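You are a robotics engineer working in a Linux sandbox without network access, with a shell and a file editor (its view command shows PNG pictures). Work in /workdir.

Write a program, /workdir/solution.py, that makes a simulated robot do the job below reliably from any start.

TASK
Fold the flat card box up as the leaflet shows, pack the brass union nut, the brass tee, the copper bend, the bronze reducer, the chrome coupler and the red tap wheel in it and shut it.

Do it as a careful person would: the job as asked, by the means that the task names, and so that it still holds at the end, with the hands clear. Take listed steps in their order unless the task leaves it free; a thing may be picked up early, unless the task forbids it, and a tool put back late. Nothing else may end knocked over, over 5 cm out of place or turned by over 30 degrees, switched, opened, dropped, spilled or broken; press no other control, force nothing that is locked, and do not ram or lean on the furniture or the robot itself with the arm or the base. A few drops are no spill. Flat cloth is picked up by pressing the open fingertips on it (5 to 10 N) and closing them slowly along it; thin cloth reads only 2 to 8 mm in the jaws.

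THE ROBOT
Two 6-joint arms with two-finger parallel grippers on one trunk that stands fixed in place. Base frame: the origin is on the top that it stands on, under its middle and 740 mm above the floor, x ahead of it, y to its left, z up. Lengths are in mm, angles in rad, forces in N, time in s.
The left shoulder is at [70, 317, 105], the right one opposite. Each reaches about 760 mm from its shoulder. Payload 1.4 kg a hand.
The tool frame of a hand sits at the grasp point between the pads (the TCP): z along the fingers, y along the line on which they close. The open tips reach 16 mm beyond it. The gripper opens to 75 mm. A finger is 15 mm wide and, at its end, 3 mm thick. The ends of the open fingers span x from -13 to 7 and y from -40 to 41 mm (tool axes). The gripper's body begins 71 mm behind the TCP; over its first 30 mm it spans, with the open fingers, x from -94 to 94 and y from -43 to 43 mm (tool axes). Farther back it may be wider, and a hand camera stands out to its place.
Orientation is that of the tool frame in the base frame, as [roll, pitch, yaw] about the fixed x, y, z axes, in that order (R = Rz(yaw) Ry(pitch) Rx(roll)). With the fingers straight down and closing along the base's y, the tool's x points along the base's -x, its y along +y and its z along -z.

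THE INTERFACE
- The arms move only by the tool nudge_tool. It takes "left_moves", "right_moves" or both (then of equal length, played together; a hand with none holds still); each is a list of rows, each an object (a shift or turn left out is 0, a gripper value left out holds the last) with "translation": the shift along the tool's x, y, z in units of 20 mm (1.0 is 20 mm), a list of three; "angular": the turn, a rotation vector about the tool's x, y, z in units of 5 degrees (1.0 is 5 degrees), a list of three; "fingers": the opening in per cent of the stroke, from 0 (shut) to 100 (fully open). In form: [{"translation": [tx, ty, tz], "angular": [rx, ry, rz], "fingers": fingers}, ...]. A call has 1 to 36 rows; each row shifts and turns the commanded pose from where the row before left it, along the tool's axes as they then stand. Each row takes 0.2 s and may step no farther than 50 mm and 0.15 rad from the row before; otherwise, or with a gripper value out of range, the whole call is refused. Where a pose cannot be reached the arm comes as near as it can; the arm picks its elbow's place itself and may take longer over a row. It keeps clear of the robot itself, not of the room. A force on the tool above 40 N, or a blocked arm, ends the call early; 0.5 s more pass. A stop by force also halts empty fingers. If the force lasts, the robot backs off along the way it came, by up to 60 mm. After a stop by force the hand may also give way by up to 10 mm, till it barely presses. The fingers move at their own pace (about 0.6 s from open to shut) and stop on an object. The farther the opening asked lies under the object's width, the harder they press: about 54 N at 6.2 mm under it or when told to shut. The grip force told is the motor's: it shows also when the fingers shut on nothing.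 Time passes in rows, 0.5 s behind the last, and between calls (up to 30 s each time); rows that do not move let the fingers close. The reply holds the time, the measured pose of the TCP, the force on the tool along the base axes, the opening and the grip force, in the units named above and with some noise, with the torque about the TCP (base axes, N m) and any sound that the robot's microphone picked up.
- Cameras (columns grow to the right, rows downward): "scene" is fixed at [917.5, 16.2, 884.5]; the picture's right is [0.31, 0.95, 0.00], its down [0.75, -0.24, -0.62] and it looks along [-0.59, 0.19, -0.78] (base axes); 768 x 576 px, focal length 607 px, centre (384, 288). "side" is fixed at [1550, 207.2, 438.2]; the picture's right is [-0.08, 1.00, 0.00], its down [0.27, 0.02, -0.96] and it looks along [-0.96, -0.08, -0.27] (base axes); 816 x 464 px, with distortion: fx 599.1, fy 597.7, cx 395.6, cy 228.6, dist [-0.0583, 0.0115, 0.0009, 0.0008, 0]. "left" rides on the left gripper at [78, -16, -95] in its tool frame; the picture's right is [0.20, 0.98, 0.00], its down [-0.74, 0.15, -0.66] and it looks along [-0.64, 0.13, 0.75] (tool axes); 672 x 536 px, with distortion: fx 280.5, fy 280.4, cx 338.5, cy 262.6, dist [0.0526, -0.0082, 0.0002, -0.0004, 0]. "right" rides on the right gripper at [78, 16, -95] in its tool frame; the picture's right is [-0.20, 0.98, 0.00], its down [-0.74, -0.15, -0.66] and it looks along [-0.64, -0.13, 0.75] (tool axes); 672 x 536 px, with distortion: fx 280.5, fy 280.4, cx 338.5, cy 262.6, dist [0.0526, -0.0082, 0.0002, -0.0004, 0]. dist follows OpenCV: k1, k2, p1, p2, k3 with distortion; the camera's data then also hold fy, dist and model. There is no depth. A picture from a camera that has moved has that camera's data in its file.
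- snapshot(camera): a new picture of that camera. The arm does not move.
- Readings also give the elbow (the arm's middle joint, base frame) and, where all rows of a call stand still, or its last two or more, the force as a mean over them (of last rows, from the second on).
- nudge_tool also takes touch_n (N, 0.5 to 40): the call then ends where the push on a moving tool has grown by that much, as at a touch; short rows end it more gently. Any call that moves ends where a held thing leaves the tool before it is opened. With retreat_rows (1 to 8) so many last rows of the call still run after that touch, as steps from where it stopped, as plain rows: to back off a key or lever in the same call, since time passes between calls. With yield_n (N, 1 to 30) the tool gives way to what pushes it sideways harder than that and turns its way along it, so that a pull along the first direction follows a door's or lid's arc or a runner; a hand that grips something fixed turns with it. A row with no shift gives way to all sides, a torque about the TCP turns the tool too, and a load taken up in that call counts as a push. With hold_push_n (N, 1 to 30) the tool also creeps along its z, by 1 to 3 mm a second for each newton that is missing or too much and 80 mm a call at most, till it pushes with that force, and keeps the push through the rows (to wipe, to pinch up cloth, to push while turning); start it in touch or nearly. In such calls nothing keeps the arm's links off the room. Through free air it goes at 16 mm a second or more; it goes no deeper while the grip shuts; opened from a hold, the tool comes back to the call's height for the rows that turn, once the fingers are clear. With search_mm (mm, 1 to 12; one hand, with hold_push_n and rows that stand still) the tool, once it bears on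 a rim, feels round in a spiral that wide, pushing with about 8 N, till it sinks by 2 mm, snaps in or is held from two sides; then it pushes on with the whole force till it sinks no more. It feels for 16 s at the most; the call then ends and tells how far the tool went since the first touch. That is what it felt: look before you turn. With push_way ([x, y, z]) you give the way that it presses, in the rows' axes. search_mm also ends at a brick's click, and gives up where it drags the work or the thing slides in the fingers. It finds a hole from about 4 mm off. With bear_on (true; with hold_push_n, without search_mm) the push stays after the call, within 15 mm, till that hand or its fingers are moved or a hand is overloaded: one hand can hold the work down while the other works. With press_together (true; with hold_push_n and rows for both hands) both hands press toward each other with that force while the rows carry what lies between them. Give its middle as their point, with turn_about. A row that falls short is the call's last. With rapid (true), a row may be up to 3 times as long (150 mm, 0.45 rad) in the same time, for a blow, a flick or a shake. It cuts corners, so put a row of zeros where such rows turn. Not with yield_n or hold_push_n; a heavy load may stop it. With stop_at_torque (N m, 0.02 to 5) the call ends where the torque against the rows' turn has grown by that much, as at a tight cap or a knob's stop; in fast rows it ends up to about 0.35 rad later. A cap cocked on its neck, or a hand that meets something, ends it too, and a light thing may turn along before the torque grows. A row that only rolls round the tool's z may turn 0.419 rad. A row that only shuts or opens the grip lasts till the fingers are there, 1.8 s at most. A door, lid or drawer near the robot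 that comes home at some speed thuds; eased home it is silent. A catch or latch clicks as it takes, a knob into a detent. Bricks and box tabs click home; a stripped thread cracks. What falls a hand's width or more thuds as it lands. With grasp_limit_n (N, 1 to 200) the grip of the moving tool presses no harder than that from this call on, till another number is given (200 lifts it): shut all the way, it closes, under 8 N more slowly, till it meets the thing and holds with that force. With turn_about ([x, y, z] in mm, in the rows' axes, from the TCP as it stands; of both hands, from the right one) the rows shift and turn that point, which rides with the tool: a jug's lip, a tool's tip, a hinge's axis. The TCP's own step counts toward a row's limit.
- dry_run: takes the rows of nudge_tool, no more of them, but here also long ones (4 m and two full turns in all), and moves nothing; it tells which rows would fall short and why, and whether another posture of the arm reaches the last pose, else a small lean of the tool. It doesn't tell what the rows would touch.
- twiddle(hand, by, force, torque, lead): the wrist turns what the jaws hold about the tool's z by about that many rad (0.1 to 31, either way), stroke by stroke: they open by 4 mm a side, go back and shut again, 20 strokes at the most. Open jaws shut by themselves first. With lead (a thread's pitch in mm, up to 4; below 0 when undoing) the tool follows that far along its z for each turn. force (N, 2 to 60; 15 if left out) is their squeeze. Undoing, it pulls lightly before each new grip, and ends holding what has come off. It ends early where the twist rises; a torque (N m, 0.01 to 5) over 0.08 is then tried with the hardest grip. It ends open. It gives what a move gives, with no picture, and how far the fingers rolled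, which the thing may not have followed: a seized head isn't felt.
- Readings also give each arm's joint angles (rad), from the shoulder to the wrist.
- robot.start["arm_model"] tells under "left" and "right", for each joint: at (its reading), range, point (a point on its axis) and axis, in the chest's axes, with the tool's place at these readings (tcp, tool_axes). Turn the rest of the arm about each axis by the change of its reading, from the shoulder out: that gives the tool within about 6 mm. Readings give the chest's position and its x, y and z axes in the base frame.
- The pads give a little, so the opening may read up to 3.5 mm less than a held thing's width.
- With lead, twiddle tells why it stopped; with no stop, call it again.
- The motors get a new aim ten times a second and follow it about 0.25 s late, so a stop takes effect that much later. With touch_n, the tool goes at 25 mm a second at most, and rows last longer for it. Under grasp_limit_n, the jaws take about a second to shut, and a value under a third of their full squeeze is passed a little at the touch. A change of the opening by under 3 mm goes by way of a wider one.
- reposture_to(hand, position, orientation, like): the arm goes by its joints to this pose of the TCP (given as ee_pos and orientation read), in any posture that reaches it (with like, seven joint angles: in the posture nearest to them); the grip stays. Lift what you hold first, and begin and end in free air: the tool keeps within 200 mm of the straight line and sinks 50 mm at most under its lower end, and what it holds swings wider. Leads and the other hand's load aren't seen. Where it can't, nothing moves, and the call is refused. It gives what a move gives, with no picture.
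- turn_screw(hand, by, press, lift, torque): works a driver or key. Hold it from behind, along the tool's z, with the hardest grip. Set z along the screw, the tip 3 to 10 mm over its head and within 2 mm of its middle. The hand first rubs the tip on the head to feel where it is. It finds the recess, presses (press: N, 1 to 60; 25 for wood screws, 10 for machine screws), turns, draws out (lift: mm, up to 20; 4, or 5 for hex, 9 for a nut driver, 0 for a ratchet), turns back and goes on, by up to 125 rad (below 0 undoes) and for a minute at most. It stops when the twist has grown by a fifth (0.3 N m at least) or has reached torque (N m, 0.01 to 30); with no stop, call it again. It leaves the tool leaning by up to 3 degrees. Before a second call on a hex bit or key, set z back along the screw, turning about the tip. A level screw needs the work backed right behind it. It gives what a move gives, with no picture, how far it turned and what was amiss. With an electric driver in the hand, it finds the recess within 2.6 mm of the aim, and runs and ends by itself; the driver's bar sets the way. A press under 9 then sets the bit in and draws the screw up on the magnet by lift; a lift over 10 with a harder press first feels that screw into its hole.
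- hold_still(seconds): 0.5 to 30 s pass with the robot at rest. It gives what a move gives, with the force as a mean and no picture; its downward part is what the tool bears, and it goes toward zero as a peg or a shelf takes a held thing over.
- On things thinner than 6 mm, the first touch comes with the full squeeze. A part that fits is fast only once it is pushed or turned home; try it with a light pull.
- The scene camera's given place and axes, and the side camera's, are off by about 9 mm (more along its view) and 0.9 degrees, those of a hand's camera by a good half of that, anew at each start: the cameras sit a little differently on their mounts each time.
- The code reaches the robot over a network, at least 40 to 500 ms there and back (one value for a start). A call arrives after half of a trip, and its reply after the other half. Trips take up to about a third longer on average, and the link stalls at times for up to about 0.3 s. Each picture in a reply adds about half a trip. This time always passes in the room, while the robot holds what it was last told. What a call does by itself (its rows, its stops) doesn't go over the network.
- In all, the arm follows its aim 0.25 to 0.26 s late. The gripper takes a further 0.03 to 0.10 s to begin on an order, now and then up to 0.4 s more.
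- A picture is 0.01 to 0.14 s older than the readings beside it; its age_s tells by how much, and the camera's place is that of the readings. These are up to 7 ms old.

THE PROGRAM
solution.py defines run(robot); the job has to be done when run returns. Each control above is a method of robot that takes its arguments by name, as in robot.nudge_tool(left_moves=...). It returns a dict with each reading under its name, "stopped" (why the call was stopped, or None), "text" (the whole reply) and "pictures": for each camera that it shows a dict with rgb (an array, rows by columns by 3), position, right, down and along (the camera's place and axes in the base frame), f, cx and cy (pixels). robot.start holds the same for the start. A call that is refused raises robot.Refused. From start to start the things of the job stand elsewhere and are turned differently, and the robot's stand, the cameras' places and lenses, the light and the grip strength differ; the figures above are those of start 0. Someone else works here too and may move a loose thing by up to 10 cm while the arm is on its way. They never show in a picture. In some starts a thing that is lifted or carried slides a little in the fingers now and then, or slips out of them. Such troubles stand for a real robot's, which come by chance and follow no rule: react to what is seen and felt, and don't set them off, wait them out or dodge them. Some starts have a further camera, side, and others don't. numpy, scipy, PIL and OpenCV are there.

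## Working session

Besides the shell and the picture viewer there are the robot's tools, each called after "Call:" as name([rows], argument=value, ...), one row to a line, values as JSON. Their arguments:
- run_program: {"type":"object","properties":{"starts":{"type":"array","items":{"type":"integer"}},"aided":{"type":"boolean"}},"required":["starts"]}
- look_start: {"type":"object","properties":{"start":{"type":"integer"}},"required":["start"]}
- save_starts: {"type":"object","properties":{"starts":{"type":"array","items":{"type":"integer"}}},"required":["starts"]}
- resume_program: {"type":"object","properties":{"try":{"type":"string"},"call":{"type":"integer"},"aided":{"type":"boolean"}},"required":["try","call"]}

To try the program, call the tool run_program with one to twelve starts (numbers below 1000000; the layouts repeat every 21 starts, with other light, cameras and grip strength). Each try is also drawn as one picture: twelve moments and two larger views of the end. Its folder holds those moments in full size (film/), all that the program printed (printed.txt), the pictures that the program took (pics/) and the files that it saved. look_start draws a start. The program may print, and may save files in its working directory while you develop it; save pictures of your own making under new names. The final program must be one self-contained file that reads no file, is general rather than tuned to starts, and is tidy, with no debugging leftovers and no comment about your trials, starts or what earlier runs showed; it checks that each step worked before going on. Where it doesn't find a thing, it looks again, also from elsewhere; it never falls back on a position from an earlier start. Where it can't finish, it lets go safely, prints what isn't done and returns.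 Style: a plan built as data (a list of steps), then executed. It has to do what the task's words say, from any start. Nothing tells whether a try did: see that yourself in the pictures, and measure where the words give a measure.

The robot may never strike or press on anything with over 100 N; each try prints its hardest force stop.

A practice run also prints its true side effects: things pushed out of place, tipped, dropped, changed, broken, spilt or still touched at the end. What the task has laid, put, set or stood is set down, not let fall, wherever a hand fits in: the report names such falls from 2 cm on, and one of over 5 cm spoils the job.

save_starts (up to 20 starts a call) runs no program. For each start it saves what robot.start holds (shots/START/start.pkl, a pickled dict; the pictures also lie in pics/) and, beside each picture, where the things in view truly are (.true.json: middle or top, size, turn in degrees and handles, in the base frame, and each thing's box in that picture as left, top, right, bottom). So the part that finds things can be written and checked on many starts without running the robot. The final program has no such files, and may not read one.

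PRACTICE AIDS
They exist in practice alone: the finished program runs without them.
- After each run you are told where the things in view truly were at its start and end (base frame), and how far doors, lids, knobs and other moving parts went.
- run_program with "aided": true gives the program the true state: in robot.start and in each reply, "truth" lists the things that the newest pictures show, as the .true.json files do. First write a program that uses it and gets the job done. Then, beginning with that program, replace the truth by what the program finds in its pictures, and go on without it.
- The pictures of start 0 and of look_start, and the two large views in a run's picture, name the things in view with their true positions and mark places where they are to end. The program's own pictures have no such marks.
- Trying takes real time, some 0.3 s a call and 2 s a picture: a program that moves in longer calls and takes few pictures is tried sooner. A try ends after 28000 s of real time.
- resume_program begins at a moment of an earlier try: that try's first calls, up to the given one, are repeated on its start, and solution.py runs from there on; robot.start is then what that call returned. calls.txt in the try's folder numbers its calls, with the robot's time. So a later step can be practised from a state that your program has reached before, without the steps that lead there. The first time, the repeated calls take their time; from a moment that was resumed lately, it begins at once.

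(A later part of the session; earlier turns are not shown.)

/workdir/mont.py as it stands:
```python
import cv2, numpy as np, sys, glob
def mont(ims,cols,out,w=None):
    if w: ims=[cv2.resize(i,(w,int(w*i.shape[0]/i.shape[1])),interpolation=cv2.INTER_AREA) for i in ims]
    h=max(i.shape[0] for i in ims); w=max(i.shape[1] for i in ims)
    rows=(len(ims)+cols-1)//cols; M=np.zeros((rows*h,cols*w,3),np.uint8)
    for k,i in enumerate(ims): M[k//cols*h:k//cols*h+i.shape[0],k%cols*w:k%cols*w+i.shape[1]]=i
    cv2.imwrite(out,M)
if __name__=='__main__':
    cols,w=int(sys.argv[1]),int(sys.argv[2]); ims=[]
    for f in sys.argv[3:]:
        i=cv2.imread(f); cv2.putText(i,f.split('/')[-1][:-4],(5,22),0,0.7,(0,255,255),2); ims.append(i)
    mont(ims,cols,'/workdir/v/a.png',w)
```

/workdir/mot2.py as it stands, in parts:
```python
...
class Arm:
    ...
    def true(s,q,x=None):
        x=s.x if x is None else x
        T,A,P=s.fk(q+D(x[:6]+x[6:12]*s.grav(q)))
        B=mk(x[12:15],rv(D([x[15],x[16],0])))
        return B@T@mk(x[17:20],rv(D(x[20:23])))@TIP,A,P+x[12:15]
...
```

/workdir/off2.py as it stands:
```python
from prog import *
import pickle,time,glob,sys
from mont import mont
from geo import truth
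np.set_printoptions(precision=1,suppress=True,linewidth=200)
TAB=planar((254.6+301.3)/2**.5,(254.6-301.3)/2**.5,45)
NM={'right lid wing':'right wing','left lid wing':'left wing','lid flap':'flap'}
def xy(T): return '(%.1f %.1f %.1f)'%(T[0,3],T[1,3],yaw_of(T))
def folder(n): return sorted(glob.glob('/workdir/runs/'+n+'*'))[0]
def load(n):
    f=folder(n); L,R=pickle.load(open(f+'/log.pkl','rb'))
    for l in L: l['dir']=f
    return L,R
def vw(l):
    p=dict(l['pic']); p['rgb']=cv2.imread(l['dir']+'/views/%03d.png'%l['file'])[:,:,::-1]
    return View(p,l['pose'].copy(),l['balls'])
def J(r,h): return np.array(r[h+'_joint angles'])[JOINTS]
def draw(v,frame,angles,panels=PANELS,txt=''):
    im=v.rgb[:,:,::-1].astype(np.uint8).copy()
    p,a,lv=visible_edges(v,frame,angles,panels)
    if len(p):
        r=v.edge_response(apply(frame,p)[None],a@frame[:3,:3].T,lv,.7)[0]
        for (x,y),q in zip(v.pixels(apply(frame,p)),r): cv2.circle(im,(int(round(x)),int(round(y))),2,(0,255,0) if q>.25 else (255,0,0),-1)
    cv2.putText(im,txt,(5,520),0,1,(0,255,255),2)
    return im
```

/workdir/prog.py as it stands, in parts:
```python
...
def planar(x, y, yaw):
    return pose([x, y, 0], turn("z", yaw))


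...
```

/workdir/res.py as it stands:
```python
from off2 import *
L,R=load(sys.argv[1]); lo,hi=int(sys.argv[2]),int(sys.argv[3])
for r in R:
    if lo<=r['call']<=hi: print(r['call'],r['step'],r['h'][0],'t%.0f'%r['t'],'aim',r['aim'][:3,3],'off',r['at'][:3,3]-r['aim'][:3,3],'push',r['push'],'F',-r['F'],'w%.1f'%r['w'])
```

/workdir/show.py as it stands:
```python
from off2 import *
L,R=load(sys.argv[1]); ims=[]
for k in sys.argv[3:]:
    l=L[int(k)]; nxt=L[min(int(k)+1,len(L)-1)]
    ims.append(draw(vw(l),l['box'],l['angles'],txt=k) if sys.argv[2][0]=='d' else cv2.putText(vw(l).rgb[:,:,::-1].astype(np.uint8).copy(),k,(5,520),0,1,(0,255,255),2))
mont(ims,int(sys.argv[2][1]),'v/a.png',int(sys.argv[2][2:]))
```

```bash
cd /workdir; python3 res.py 049 216 312; grep -n "CHECK\|STEP\|!!" runs/049_start12/printed.txt | tail -50
```

```text
217 11 l t387 aim [ 5. 22.  3.] off [ 2.7 15.  -7.4] push [  0.   0. -24.] F [  0.4  -2.7 -27.7] w0.0
218 11 r t391 aim [-170.  -120.   109.9] off [ 0.5 -0.6 -3.4] push [0. 0. 0.] F [ 0.8 -0.2 -1.1] w0.0
219 11 r t393 aim [ -10.  -192.8   22.8] off [ 1.1 -1.3  0.8] push [0. 0. 0.] F [-1.   1.1  0.2] w0.0
220 11 r t395 aim [  -9.9 -147.8  -17.2] off [-0.   0.1 -2.3] push [0. 0. 0.] F [-0.4  3.5  1.8] w0.0
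221 11 r t401 aim [-10.  -74.6  71.8] off [0.5 6.3 1.7] push [-0.   3.5  0. ] F [1.3 2.2 0.3] w0.0
223 11 r t406 aim [ -10.  -168.1   57.8] off [ 0.4 -0.7 -2.2] push [0. 0. 0.] F [ 2.2 -3.5 -0.9] w0.0
225 12 l t411 aim [-0. 95.  3.] off [ 1.3 13.2 -4.3] push [  0.   0. -20.] F [  0.   -3.9 -26.2] w0.0
226 12 r t415 aim [ -29.9 -151.4   80.9] off [ 2.  -0.7 -1. ] push [0. 0. 0.] F [ 0.8 -0.6  1.7] w50.0
227 12 r t417 aim [-29.9 -97.9  33.4] off [-0.5 -1.3 -2. ] push [0. 0. 0.] F [-2.6  3.6  0.1] w50.0
228 12 r t418 aim [-29.9 -97.9  33.4] off [-0.1  0.2 -1.7] push [0. 0. 0.] F [-2.   1.7 -0.8] w7.0
229 12 r t422 aim [ -30.  -106.5   27.1] off [0.5 2.1 2.1] push [ 0.  -3.4 -4.9] F [ 3.1 -2.3 -6.3] w8.0
232 12 r t429 aim [ -30.  -109.5   23.6] off [ 1.  -2.7 -3.5] push [ 0.  -2.6 -5.4] F [ 0.8  0.7 -5. ] w6.0
232 12 l t429 aim [-0. 95.  3.] off [0.8 5.  3.4] push [  0.   0. -20.] F [ 0.5  2.4 -4.6] w0.0
234 12 r t434 aim [ -30.  -101.5   33.7] off [ 0.9 -3.  -0.4] push [0. 0. 0.] F [ 0.7  1.3 -0.2] w6.0
235 12 r t435 aim [-30.  -84.1  89.8] off [ 0.4 -0.1 -2.5] push [0. 0. 0.] F [ 0.6 -0.1  2.1] w41.8
237 13 r t438 aim [ -10.  -150.2  116.7] off [-1.4 -1.3 -4.1] push [0. 0. 0.] F [ 4.9 -3.2  2.2] w43.9
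238 13 r t439 aim [ -10.  -150.2   66.7] off [ 1.5 -2.4 -2. ] push [0. 0. 0.] F [ 2.2 -0.2  0.6] w43.9
239 13 r t444 aim [-10.  -59.5  41. ] off [ 1.3  1.2 -2.2] push [ 0.  -1.5 -6. ] F [-2.   1.  -6.5] w44.0
240 13 r t446 aim [-10.  -55.9  30.1] off [ 1.2 -3.8  9.2] push [  0.   -3.6 -10.9] F [  0.4  -0.2 -15.5] w44.0
241 13 r t448 aim [-10. -54.  12.] off [ 2.   0.8 29.2] push [ 0.  0. -8.] F [ -1.2   2.5 -22.3] w34.0
242 13 r t450 aim [-10. -64.  12.] off [ 1.2  0.  30.5] push [ 0.  0. -2.] F [  1.9  -1.7 -16.3] w8.5
244 13 r t453 aim [-10. -59.   6.] off [ 1.3 -7.4 33.6] push [ 0.  0. -8.] F [ -0.2   1.8 -28.4] w23.3
246 13 r t456 aim [-10. -64.  12.] off [ 1.4  0.  30.1] push [ 0.  0. -2.] F [  3.1  -3.  -14.8] w9.2
248 13 r t459 aim [-10. -59.   6.] off [ 0.9 -6.6 33.1] push [ 0.  0. -8.] F [ -0.2   1.9 -25.4] w24.0
250 13 r t462 aim [-10. -64.  12.] off [ 1.1  0.3 29.7] push [ 0.  0. -2.] F [  0.8  -1.1 -16.1] w10.5
252 13 r t465 aim [-10. -59.   6.] off [ 2.1 -4.2 31. ] push [ 0.  0. -8.] F [ -0.    1.3 -24.6] w23.5
254 13 r t468 aim [-10. -65.   6.] off [0.7 2.3 4.6] push [ 0.  0. -3.] F [ 5.7 -1.1 -5. ] w8.7
256 13 r t470 aim [-10. -65.   6.] off [-0.3  2.7 -3.3] push [ 0.  0. -3.] F [ 1.6 -1.4 -1.3] w21.8
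257 13 r t472 aim [-10. -63.  60.] off [-0.6  5.2 -3.4] push [0. 0. 0.] F [ 0.2 -0.2  1.6] w21.8
258 13 r t473 aim [-10. -63.  60.] off [-0.5  5.3 -1.2] push [0. 0. 0.] F [ 0.1 -1.1 -0.4] w8.3
259 13 r t474 aim [-10. -65.  58.] off [-0.5  5.  -2.6] push [0. 0. 0.] F [-2.5 -1.3 -0.1] w8.3
260 13 r t477 aim [-10. -65.  48.] off [ 0.4  1.8 -9. ] push [  0.   0. -20.] F [  1.6  -1.  -17.4] w8.3
262 13 r t481 aim [-10. -65.  62.] off [-0.4  4.7 -5. ] push [0. 0. 0.] F [-0.7 -2.   3.4] w8.2
263 13 r t482 aim [-55. -65.  58.] off [20.2  1.2 -5.6] push [0. 0. 0.] F [-8.1  0.7 -0.7] w8.5
264 13 r t485 aim [-55. -65.  48.] off [21.   1.4 -8.4] push [  0.   0. -20.] F [ -3.6   0.  -18.4] w8.7
266 13 r t488 aim [-55. -65.  62.] off [19.6  3.8 -5.4] push [0. 0. 0.] F [-0.5 -2.1  1.3] w8.5
268 14 l t492 aim [ 12.3 102.3  72.9] off [-3.6  6.3 -8.8] push [0. 0. 0.] F [ 0.8 -0.1  0.8] w0.0
269 14 l t495 aim [149.9 170.  120. ] off [ 1.   2.9 -8.3] push [0. 0. 0.] F [ 2.6 -1.4  1.5] w70.2
270 14 r t497 aim [-20.  -65.8  67. ] off [ 2.2  3.  -0.3] push [0. 0. 0.] F [2.4 0.3 0.9] w36.2
273 14 r t500 aim [-20.  -65.8  12. ] off [-1.5  3.5 -4.1] push [0. 0. 0.] F [ 0.  -0.3 -1.9] w36.2
274 14 r t501 aim [-20.  -65.8  12. ] off [-2.1  3.7 -4.5] push [0. 0. 0.] F [ 1.2  0.1 -1.4] w8.5
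275 14 r t503 aim [ -0.  -16.1  12. ] off [-0.   1.4 -4.4] push [ 0.  0. -5.] F [ 2.4  0.3 -3.5] w8.5
278 14 l t508 aim [112.9 221.7 140. ] off [-1.3  3.  -3.9] push [0. 0. 0.] F [-1.8  0.5 -0.3] w70.2
279 14 r t510 aim [-20.  -69.   12.8] off [-0.5  0.3 -3.6] push [0. 0. 0.] F [ 1.6 -0.4  0.6] w8.5
280 14 l t512 aim [102.7 183.5  70.9] off [-0.6  7.2 -6.3] push [0. 0. 0.] F [-0.9  0.2 -0.9] w70.2
281 14 r t515 aim [-20.  -65.8  12. ] off [-1.2 -3.4 -3.8] push [ 0.  0. -6.] F [ 0.8  3.3 -1.4] w8.5
281 14 l t515 aim [102.7 167.7  74.6] off [ 1.2  4.7 -3.4] push [ 0.  -1.1  2. ] F [-0.9 -3.1 -0. ] w70.4
282 14 l t519 aim [111.9  32.4 154.4] off [ -0.   -0.7 -11.1] push [ 0.  -2.3 -0.2] F [ 1.5 -3.4  1.4] w70.4
284 14 l t524 aim [121.5 186.1 135.4] off [ 2.8  2.8 -4.8] push [0. 0. 0.] F [1.7 0.9 1.1] w70.2
286 15 r t527 aim [ -0.4 -71.6  12. ] off [ 0.1  0.6 -4.6] push [ 0.  0. -5.] F [ 4.2  0.2 -2.1] w8.5
289 15 l t530 aim [138.  191.8 123.3] off [ 2.6  2.8 -4.8] push [0. 0. 0.] F [ 2.2 -0.7 -0. ] w62.2
290 15 l t532 aim [107.6 168.1  94.7] off [-1.   6.4 -5.5] push [0. 0. 0.] F [-2.3  0.8  0.7] w62.2
291 15 l t533 aim [107.6 168.1  94.7] off [-1.7  2.5 -1.7] push [0. 0. 0.] F [-2.6 -0.4 -1.9] w2.0
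292 15 l t540 aim [ 79.5 178.8  82.5] off [-1.5 -0.3 -1.7] push [0. 0. 0.] F [ 1.3  0.2 -2.4] w2.0
294 15 l t545 aim [ 94.5 172.5  91.2] off [ 2.7 -2.1  0.6] push [0. 0. 0.] F [ 1.  -2.1 -0.2] w2.0
295 15 l t547 aim [ 94.5 172.5  91.2] off [ 1.4 -0.3 -2.1] push [0. 0. 0.] F [ 0.3  0.4 -0.8] w26.0
296 15 l t548 aim [100.3 186.9 140.8] off [-0.3  3.3 -2.3] push [0. 0. 0.] F [ 1.8 -1.4  2.1] w26.0
298 16 r t552 aim [-54. -79.  12.] off [-1.3 -0.1 -4.2] push [ 0.  0. -5.] F [-1.8  0.3 -5.5] w8.5
301 16 l t558 aim [-136.4  204.1  110.3] off [-2.4  3.7 -1.4] push [0. 0. 0.] F [ 1.2  1.1 -0.4] w62.1
302 16 l t560 aim [-107.1  179.    81.8] off [-2.8  5.9 -5.4] push [0. 0. 0.] F [ 1.5  0.9 -1.8] w62.1
303 16 l t561 aim [-107.1  179.    81.8] off [-0.7  4.1 -1.4] push [0. 0. 0.] F [ 0.7  0.2 -2.3] w2.0
304 16 l t568 aim [-79.5 178.8  82.5] off [ 0.9  0.  -2. ] push [0. 0. 0.] F [ 0.4  0.1 -2.2] w2.0
306 16 l t574 aim [-94.7 175.2  88. ] off [-2.  -1.4  1. ] push [0. 0. 0.] F [ 0.2  0.6 -4.7] w1.9
307 16 l t575 aim [-94.7 175.2  88. ] off [-1.1  0.6 -0.1] push [0. 0. 0.] F [-0.4 -0.4 -1. ] w25.8
308 16 l t576 aim [-100.5  191.1  137.2] off [-0.1  2.9 -1.4] push [0. 0. 0.] F [0.8 1.1 1.9] w25.8
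310 17 r t580 aim [  9.3 -66.9  12. ] off [ 0.3  1.3 -4.5] push [ 0.  0. -5.] F [ 1.8  1.2 -2.4] w8.5
1:STEP 5 fold in the right back ear call 133 t 237 real 0
6:  CHECK True rs 70/68.1 rbe 98/98.8
7:STEP 6 fold in the right front ear call 152 t 269 real 34
12:  CHECK True rs 80/75.2 rfe 84/85.5
13:STEP 7 set the right side upright call 168 t 295 real 62
17:  CHECK True rs 80/75.2
18:STEP 8 fold in the left back ear call 172 t 305 real 73
26:  CHECK True ls 66/64.4 lbe 98/99.0
27:STEP 9 fold in the left front ear call 196 t 346 real 119
32:  CHECK True ls 72/69.4 lfe 82/83.0
33:STEP 10 set the left side upright call 212 t 370 real 146
37:  CHECK True ls 80/78.2
38:STEP 11 raise the front wall call 216 t 380 real 157
42:  CHECK True fw 48/47.7
43:STEP 12 fold the wall's top over call 224 t 406 real 183
44:  !! 231 stopped in row 14 (right hand): the held thing left the tool; the commanded pose is now the measured one
50:  CHECK True fw 48/44.7 wt 54/53.8
51:STEP 13 lock the inner wall call 236 t 435 real 221
52:  !! 264 heard: click, click
59:  CHECK True iw 100/108.5 wt 84/70.5 fw 90/89.8
60:STEP 14 raise the back wall and the lid call 267 t 488 real 296
73:  CHECK True bw 42/None
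74:STEP 15 fold in the right wing call 285 t 524 real 352
84:  CHECK True bw 34/None rw 88/78.2
85:STEP 16 fold in the left wing call 297 t 548 real 396
95:  CHECK True bw 28/None lw 72/79.7
96:STEP 17 fold in the flap call 309 t 576 real 444
101:  !! 313 the left forearm leant on something, up to 46 N / stopped in row 22 (left hand): the arm was blocked (forearm on something outside); the commanded pose is now the measured one
```

View /workdir/start0/pics/000_scene.png

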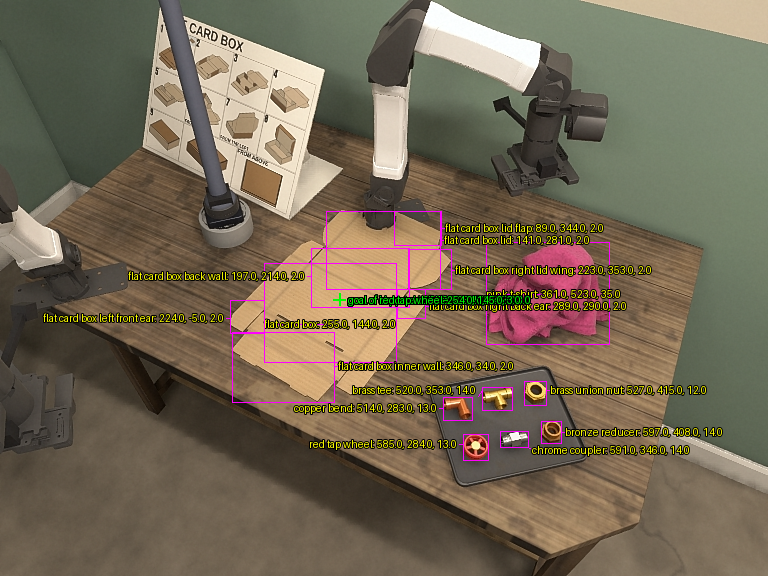

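```bash
cd /workdir; sed -n 38,110p runs/049_start12/printed.txt | cut -c1-220; cat shots/0/pics/*scene.true.json 2>/dev/null | python3 -c "
import json,sys
for t in json.load(sys.stdin):
    if 'flat card' not in t['name']: print(t)
" | cut -c1-300; ls shots/0/pics; cat dry.py
```

```text
STEP 11 raise the front wall call 216 t 380 real 157
   view 8 r true (-51.7 29.1 -1.0) rbe
     find_box (-52.1 29.7 -0.1) q0.52 0.0s
     find_angle front wall 48 q0.40 0.2s
  CHECK True fw 48/47.7
STEP 12 fold the wall's top over call 224 t 406 real 183
  !! 231 stopped in row 14 (right hand): the held thing left the tool; the commanded pose is now the measured one
   view 9 r true (-51.7 23.4 -0.0) wt=
     find_box (-51.1 21.7 0.4) q0.20 0.0s
     find_box (-67.6 -3.9 -9.2) q0.06 0.1s
     find_angle front wall 48 q0.39 0.2s
     find_angle wall top 54 q0.45 0.1s
  CHECK True fw 48/44.7 wt 54/53.8
STEP 13 lock the inner wall call 236 t 435 real 221
  !! 264 heard: click, click
   view 10 r true (-70.0 22.0 -4.0) til
     find_box (-56.6 25.2 -0.7) q0.12 0.1s
     find_box (-70.9 23.4 -3.7) q0.26 0.4s
     find_angle inner wall 100 q0.40 0.1s
     find_angle wall top 84 q0.39 0.1s
     find_angle front wall 90 q0.35 0.2s
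  CHECK True iw 100/108.5 wt 84/70.5 fw 90/89.8
STEP 14 raise the back wall and the lid call 267 t 488 real 296
   view 11 l true (-92.0 19.9 -0.0) wt=
   view 12 r true (-92.0 19.9 -0.0) wt=
     find_box (-77.4 24.3 -1.9) q0.18 0.2s
     find_box (-91.9 22.5 -0.3) q0.24 0.5s
   view 13 l true (-68.6 71.5 -0.0) fw=
   view 14 r true (-68.6 71.5 -0.0) fw=
     find_box (-60.0 74.6 -1.1) q0.20 0.1s
     find_box (-67.4 74.7 0.1) q0.28 1.0s
   view 15 l true (-77.8 66.5 -1.0) fw=
     find_box (-74.9 79.8 -2.2) q0.26 0.1s
     find_box (-74.9 79.5 -2.0) q0.26 0.3s
     find_angle back wall 42 q0.28 0.2s
  CHECK True bw 42/None
STEP 15 fold in the right wing call 285 t 524 real 352
   view 16 l true (-67.2 71.5 -1.0) fw=
   view 17 r true (-67.2 71.5 -1.0) fw=
     find_box (-64.2 77.3 -2.4) q0.20 0.1s
     find_box (-74.0 76.5 -0.5) q0.22 0.5s
   view 18 l true (-65.1 73.6 -2.0) fw=
     find_box (-57.8 87.0 -1.5) q0.22 0.1s
     find_box (-60.6 87.1 3.3) q0.24 0.4s
     find_angle back wall 34 q0.30 0.3s
     find_angle right wing 88 q0.31 0.1s
  CHECK True bw 34/None rw 88/78.2
STEP 16 fold in the left wing call 297 t 548 real 396
   view 19 l true (-64.4 51.7 -41.0) fw
   view 20 r true (-64.4 51.7 -41.0) fw
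     find_box (-55.9 58.6 -38.9) q0.21 0.1s
     find_box (-55.9 58.8 -38.9) q0.20 0.7s
   view 21 l true (-65.8 51.7 -40.0) fw
     find_box (-60.1 61.3 -41.4) q0.29 0.0s
     find_box (-60.2 61.3 -41.4) q0.29 0.3s
     find_angle back wall 28 q0.51 0.2s
     find_angle left wing 72 q0.55 0.1s
  CHECK True bw 28/None lw 72/79.7
STEP 17 fold in the flap call 309 t 576 real 444
   view 22 l true (-71.5 64.4 -14.0) fw
   view 23 r true (-71.5 64.4 -14.0) fw
     find_box (-74.6 73.5 -13.5) q0.20 0.1s
     find_box (-71.7 73.4 -13.2) q0.21 0.5s
  !! 313 the left forearm leant on something, up to 46 N / stopped in row 22 (left hand): the arm was blocked (forearm on something outside); the commanded pose is now the measured one
Traceback (most recent call last):
  File "/workdir/prog.py", line 773, in travel
    self.play({hand: [(q, NO_PUSH) for q in best[1][1:]]}, {hand: width})
    ~~~~~~~~~^^^^^^^^^^^^^^^^^^^^^^^^^^^^^^^^^^^^^^^^^^^^^^^^^^^^^^^^^^^^
  File "/workdir/dev.py", line 36, in play
    try: _play(rig,paths,widths)
         ~~~~~^^^^^^^^^^^^^^^^^^
  File "/workdir/prog.py", line 696, in play
    raise Failed(stop)
000_left.json
000_left.png
000_left.true.json
000_right.json
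000_right.png
000_right.true.json
000_scene.json
000_scene.png
000_scene.true.json
000_side.json
000_side.png
000_side.true.json
"kinematic stand-in: audits crowding, no pictures"
from prog import *
import prog,pickle,time
from geo import truth
np.set_printoptions(precision=1,suppress=True,linewidth=200)
TAB=planar((254.6+301.3)/2**.5,(254.6-301.3)/2**.5,45)
class R0:
    def __init__(s,i): s.start=pickle.load(open(f'/workdir/shots/{i}/start.pkl','rb'))
class Dry(Rig):
    def __init__(s,i=0):
        Rig.__init__(s,R0(i)); s.w=dict(left=75,right=75); s.rows=0; s.table=TAB; s.out=[]
        b=truth(i)['flat card box']; s.box=planar(*b['centre'][:2],b['yaw']); s.trail=[]
    def joints(s,h): return s.arms[h].goal
    def width(s,h): return s.w[h]
    def wait(s,t): s.rows+=t*5
    def view(s,c): return None
    def play(s,paths,widths):
        import sys
        n=max(map(len,paths.values())); s.rows+=n+4
        for h,w in widths.items(): s.w[h]=np.resize(w,2)[1]
        who=sys._getframe(1).f_code.co_name; g=dict(other=99,pole=99,own=99,table=99,card=99,tray=99)
        card=apply(s.box,card_points(s.angles))
        for i in range(n):
            for h,p in paths.items(): s.arms[h].goal,s.arms[h].push=p[min(i,len(p)-1)]
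            for h in paths:
                b=s.balls(h); o=s.balls(HANDS[h=='left']); c,r=b[2:,:3],b[2:,3]; t=apply(inv(TAB),c)
                for k,v in dict(other=(cdist(c,o[:,:3])-o[:,3]).min(1)-r,pole=gap(b,TRUNK),own=(cdist(c[17:],[s.arms[h].foot+40*UP,*b[:9,:3]])-40).min(1)-r[17:],
                    table=np.hypot(np.minimum(t[:,1],0),np.maximum(t[:,2],0))-r,card=cdist(c,card).min(1)-r,
                    tray=norm(np.maximum(np.c_[87-t[:,0],10-t[:,1],t[:,2]-np.where(t[:,0]>110,24,12)],0),axis=1)-r).items(): g[k]=min(g[k],v.min())
        s.out.append((who,'+'.join(h[0] for h in paths),n,{k:round(v) for k,v in g.items()}))
    def report(s,lim=dict(other=25,pole=15,own=15,table=-4,card=-99,tray=8)):
        for j,(who,h,n,g) in enumerate(s.out):
            bad={k:v for k,v in g.items() if v<lim[k] or (who=='travel' and k in('card','table') and v<8)}
            if bad: print('   ',j,who,h,n,bad)
        s.out=[]Traceback (most recent call last):
  File "<string>", line 4, in <module>
    if 'flat card' not in t['name']: print(t)
                          ~^^^^^^^^
TypeError: string indices must be integers, not 'str'
```

```bash
cd /workdir; python3 show.py 049 d3560 9 10 11 12 13 14 15 18 21; python3 -c "
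import json
d=json.load(open('shots/0/pics/000_scene.true.json'))
print(d.keys())
for t in d['things']:
    if 'flat card box ' not in t['name']: print(t)
" | cut -c1-300
```

```text
dict_keys(['time_s', 'things'])
{'name': 'flat card box', 'centre': [255.0, 144.0, 2.0], 'size': [193.0, 138.0, 3.0], 'yaw': 40.0, 'tilt': 0, 'foot_top_z': [0.0, 3.0], 'box': [264, 263, 396, 362]}
{'name': 'brass union nut', 'centre': [527.0, 415.0, 12.0], 'size': [36.0, 31.0, 15.0], 'yaw': -96.0, 'tilt': 0, 'foot_top_z': [4.0, 19.0], 'box': [524, 381, 546, 405]}
{'name': 'brass tee', 'centre': [520.0, 353.0, 14.0], 'size': [44.0, 31.0, 19.0], 'yaw': -96.0, 'tilt': 0, 'foot_top_z': [4.0, 23.0], 'box': [482, 387, 512, 410]}
{'name': 'copper bend', 'centre': [514.0, 283.0, 13.0], 'size': [36.0, 36.0, 19.0], 'yaw': -96.0, 'tilt': 6, 'foot_top_z': [1.0, 26.0], 'box': [443, 397, 472, 420]}
{'name': 'bronze reducer', 'centre': [597.0, 408.0, 14.0], 'size': [33.0, 29.0, 20.0], 'yaw': -96.0, 'tilt': 0, 'foot_top_z': [4.0, 24.0], 'box': [541, 421, 561, 443]}
{'name': 'chrome coupler', 'centre': [591.0, 346.0, 14.0], 'size': [38.0, 23.0, 20.0], 'yaw': -96.0, 'tilt': 0, 'foot_top_z': [4.0, 24.0], 'box': [500, 431, 528, 447]}
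{'name': 'red tap wheel', 'centre': [585.0, 284.0, 13.0], 'size': [38.0, 38.0, 17.0], 'yaw': -96.0, 'tilt': 0, 'foot_top_z': [4.0, 21.0], 'box': [463, 434, 488, 460]}
{'name': 'pink t-shirt', 'centre': [361.0, 523.0, 35.0], 'corners': [[390.0, 398.0, 4.0], [452.0, 574.0, 6.0], [334.0, 640.0, 7.0], [274.0, 490.0, 10.0]], 'top_z': 126.0, 'own_corners': [[415.0, 462.0, 2.0], [349.0, 503.0, 1.0], [419.0, 604.0, 1.0], [353.0, 428.0, 3.0]], 'lies_open': 0.17, 'neck': [
```

View /workdir/v/a.png

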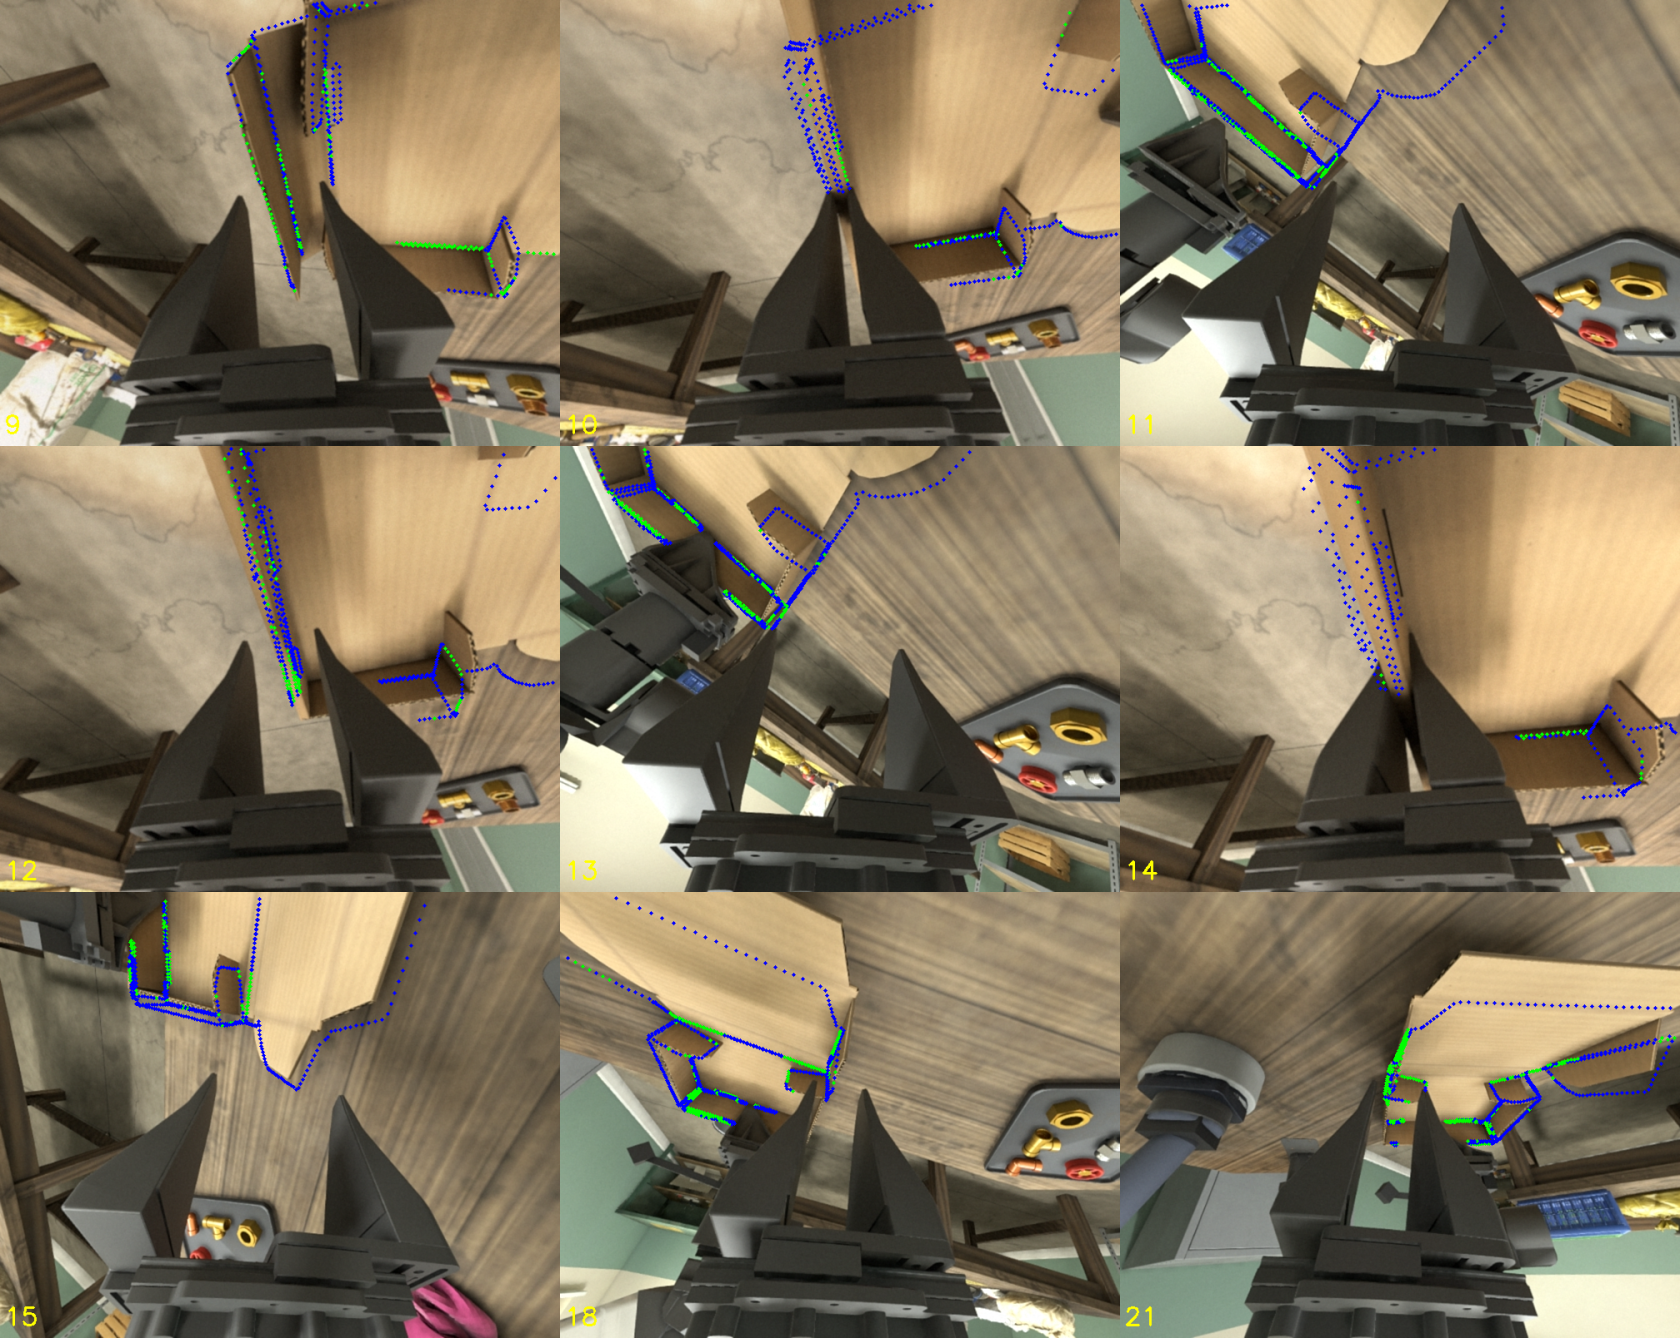

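```bash
cd /workdir; cat > showt.py <<'E'
from off2 import *
def tr(l):
    K=l['known']; b=K['flat card box']; A=dict(l['angles'])
    A.update({NM.get(n[14:],n[14:]):t['now'] for n,t in K.items() if 'now' in t})
    return planar(*b['centre'][:2],b['yaw']),A
if __name__=='__main__':
    L,R=load(sys.argv[1]); ims=[]
    for k in sys.argv[3:]:
        l=L[int(k)]; B,A=tr(l); print(k,{a:round(b) for a,b in A.items()},l['truth'].get('flat card box'))
        ims.append(draw(vw(l),B,A,txt=k))
    mont(ims,int(sys.argv[2][1]),'v/a.png',int(sys.argv[2][2:]))
E
python3 showt.py 049 d3600 11 12 13 14 15 18 19 21 22
```

```text
11 {'left side': 88, 'right side': 88, 'right back ear': 98, 'right front ear': 90, 'left back ear': 98, 'left front ear': 90, 'front wall': 90, 'wall top': 70, 'inner wall': 108, 'back wall': -1, 'lid': 4, 'right wing': 1} {'name': 'flat card box', 'centre': [314.0, -84.0, 2.0], 'size': [193.0, 138.0, 3.0], 'yaw': 45.0, 'tilt': 0, 'foot_top_z': [0.0, 4.0]}
12 {'left side': 88, 'right side': 88, 'right back ear': 98, 'right front ear': 90, 'left back ear': 98, 'left front ear': 90, 'front wall': 90, 'wall top': 70, 'inner wall': 108, 'back wall': -1, 'lid': 4, 'right wing': 1} {'name': 'flat card box', 'centre': [314.0, -84.0, 2.0], 'size': [193.0, 138.0, 3.0], 'yaw': 45.0, 'tilt': 0, 'foot_top_z': [0.0, 4.0]}
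13 {'left side': 88, 'right side': 88, 'right back ear': 98, 'right front ear': 90, 'left back ear': 98, 'left front ear': 90, 'front wall': 90, 'wall top': 69, 'inner wall': 111, 'back wall': -1, 'lid': 4, 'right wing': 1} {'name': 'flat card box', 'centre': [294.0, -31.0, 2.0], 'size': [193.0, 138.0, 3.0], 'yaw': 45.0, 'tilt': 0, 'foot_top_z': [0.0, 4.0]}
14 {'left side': 88, 'right side': 88, 'right back ear': 98, 'right front ear': 90, 'left back ear': 98, 'left front ear': 90, 'front wall': 90, 'wall top': 69, 'inner wall': 111, 'back wall': -1, 'lid': 4, 'right wing': 1} {'name': 'flat card box', 'centre': [294.0, -31.0, 2.0], 'size': [193.0, 138.0, 3.0], 'yaw': 45.0, 'tilt': 0, 'foot_top_z': [0.0, 4.0]}
15 {'left side': 88, 'right side': 88, 'right back ear': 98, 'right front ear': 90, 'left back ear': 98, 'left front ear': 90, 'front wall': 90, 'wall top': 71, 'inner wall': 110, 'back wall': 38, 'right wing': 2} {'name': 'flat card box', 'centre': [291.0, -41.0, 2.0], 'size': [193.0, 138.0, 3.0], 'yaw': 44.0, 'tilt': 0, 'foot_top_z': [0.0, 3.0]}
18 {'left side': 88, 'right side': 88, 'right back ear': 98, 'right front ear': 90, 'left back ear': 98, 'left front ear': 90, 'front wall': 90, 'wall top': 70, 'inner wall': 110, 'back wall': 36, 'right wing': 78} {'name': 'flat card box', 'centre': [295.0, -27.0, 2.0], 'size': [193.0, 138.0, 3.0], 'yaw': 43.0, 'tilt': 0, 'foot_top_z': [0.0, 3.0]}
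19 {'left side': 88, 'right side': 88, 'right back ear': 98, 'right front ear': 90, 'left back ear': 98, 'left front ear': 90, 'front wall': 90, 'wall top': 70, 'inner wall': 110, 'back wall': 34, 'right wing': 78, 'flap': 0} {'name': 'flat card box', 'centre': [311.0, -42.0, 2.0], 'size': [193.0, 138.0, 3.0], 'yaw': 4.0, 'tilt': 0, 'foot_top_z': [0.0, 3.0]}
21 {'left side': 88, 'right side': 88, 'right back ear': 98, 'right front ear': 90, 'left back ear': 98, 'left front ear': 90, 'front wall': 90, 'wall top': 71, 'inner wall': 109, 'back wall': 34, 'right wing': 88, 'left wing': 80} {'name': 'flat card box', 'centre': [310.0, -43.0, 2.0], 'size': [193.0, 138.0, 3.0], 'yaw': 5.0, 'tilt': 0, 'foot_top_z': [0.0, 3.0]}
22 {'left side': 88, 'right side': 88, 'right back ear': 98, 'right front ear': 90, 'left back ear': 98, 'left front ear': 90, 'front wall': 90, 'wall top': 71, 'inner wall': 109, 'back wall': 28, 'right wing': 88, 'left wing': 80, 'flap': 0, 'lid': -1} {'name': 'flat card box', 'centre': [297.0, -38.0, 2.0], 'size': [193.0, 138.0, 3.0], 'yaw': 31.0, 'tilt': 0, 'foot_top_z': [0.0, 3.0]}
```

View /workdir/v/a.png

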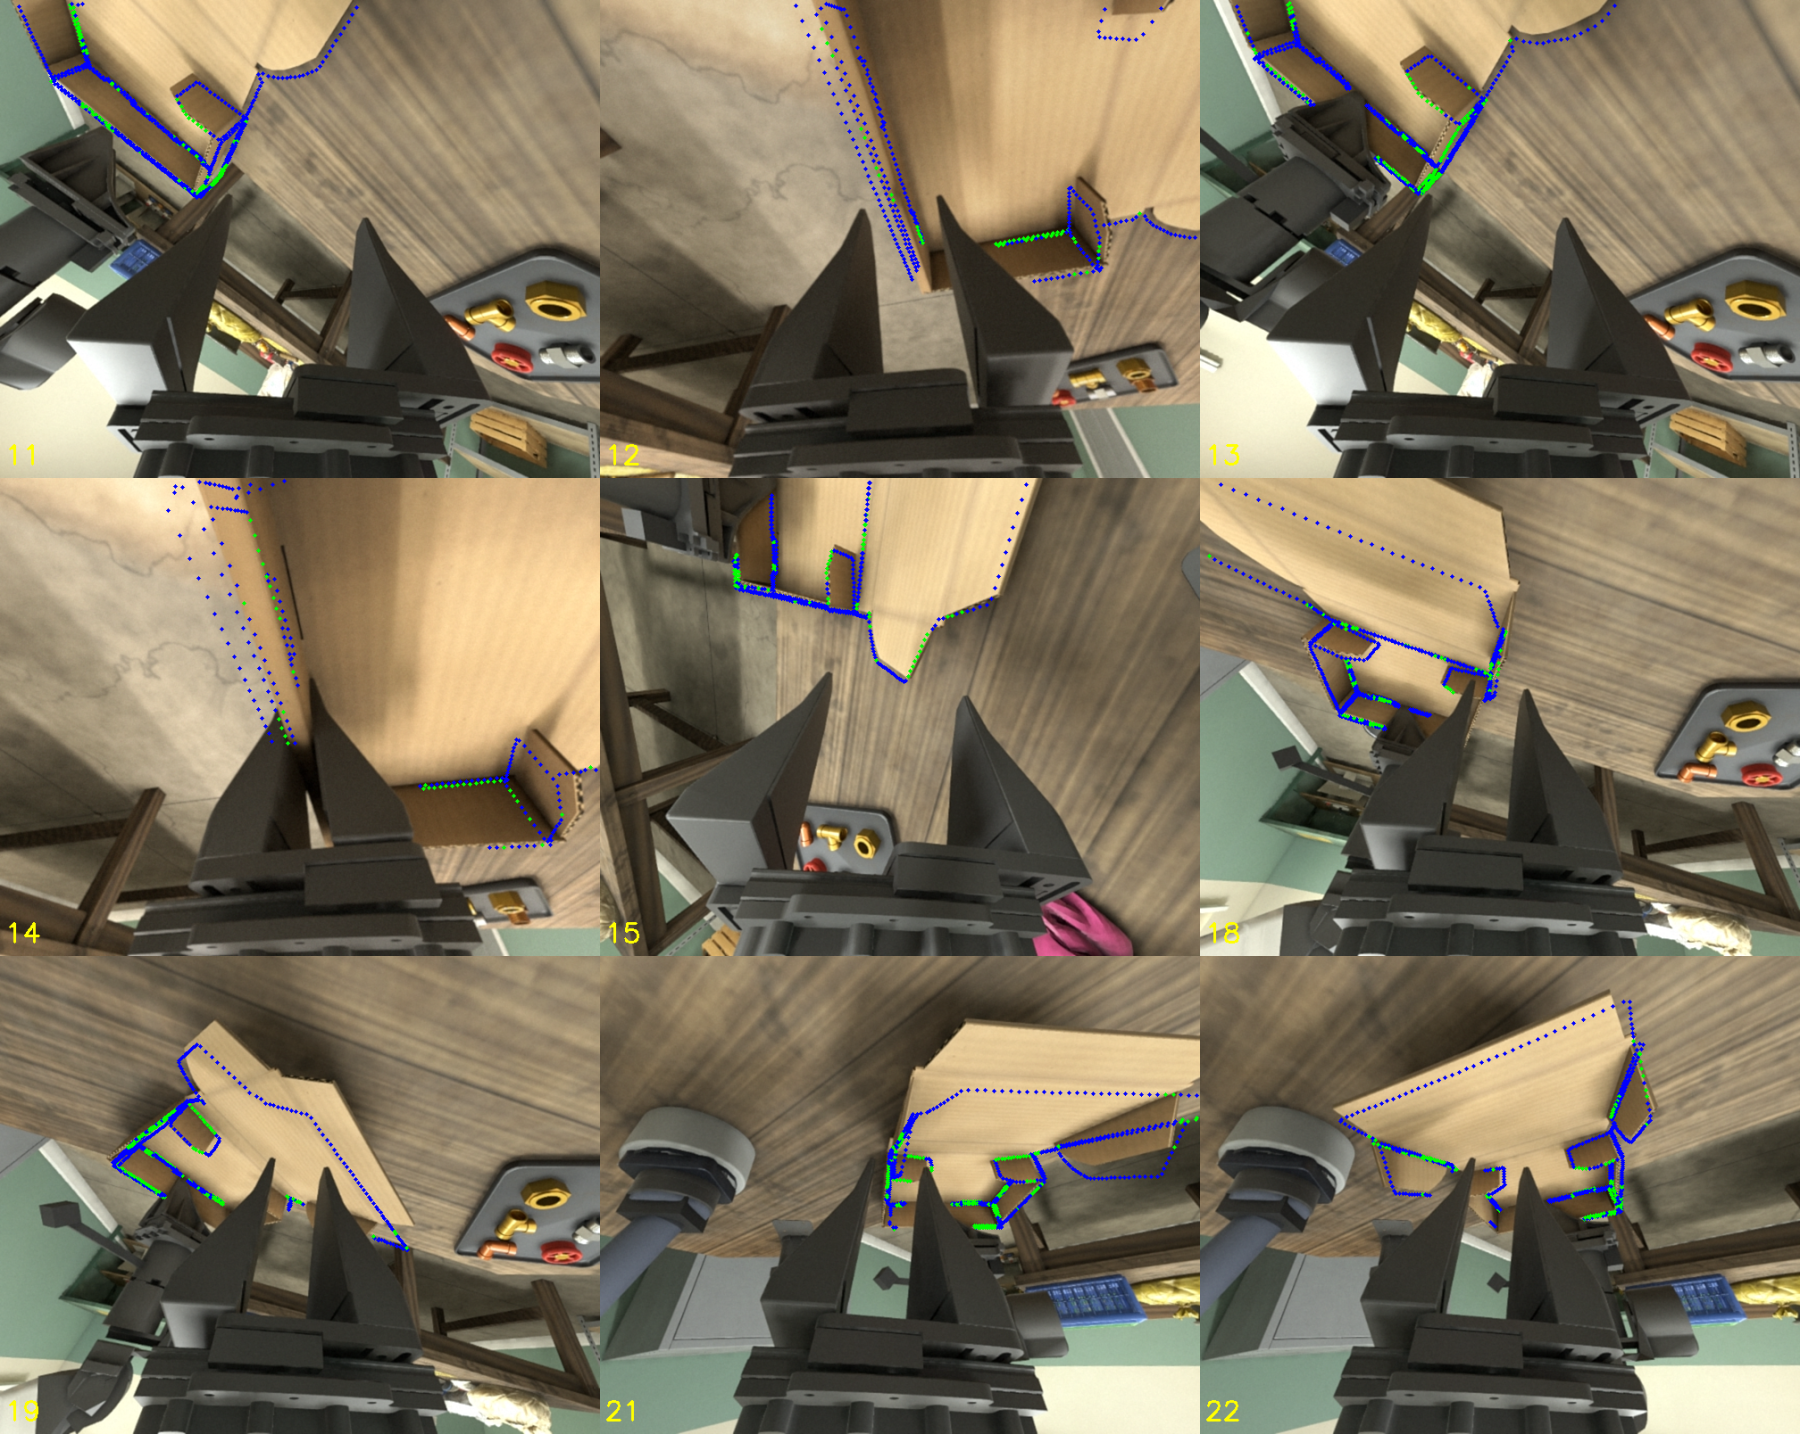

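```bash
cd /workdir; cat > showt.py <<'E'
from off2 import *
def table_of(l):
    M=pickle.load(open(l['dir']+'/marks.pkl','rb')); return pickle.loads(M[max(M)])[0]['table']
def tr(l):
    K=l['known']; b=K['flat card box']; A=dict(l['angles'])
    A.update({NM.get(n[14:],n[14:]):t['now'] for n,t in K.items() if 'now' in t})
    return table_of(l)@inv(TAB)@planar(*b['centre'][:2],b['yaw']),A
if __name__=='__main__':
    L,R=load(sys.argv[1]); ims=[]; print(xy(inv(TAB)@table_of(L[0])))
    for k in sys.argv[3:]:
        l=L[int(k)]; B,A=tr(l)
        ims.append(draw(vw(l),B,A,txt=k))
    mont(ims,int(sys.argv[2][1]),'v/a.png',int(sys.argv[2][2:]))
E
python3 showt.py 049 d3600 11 12 13 14 15 18 19 21 22
```

```text
(-9.8 0.4 -1.2)
```

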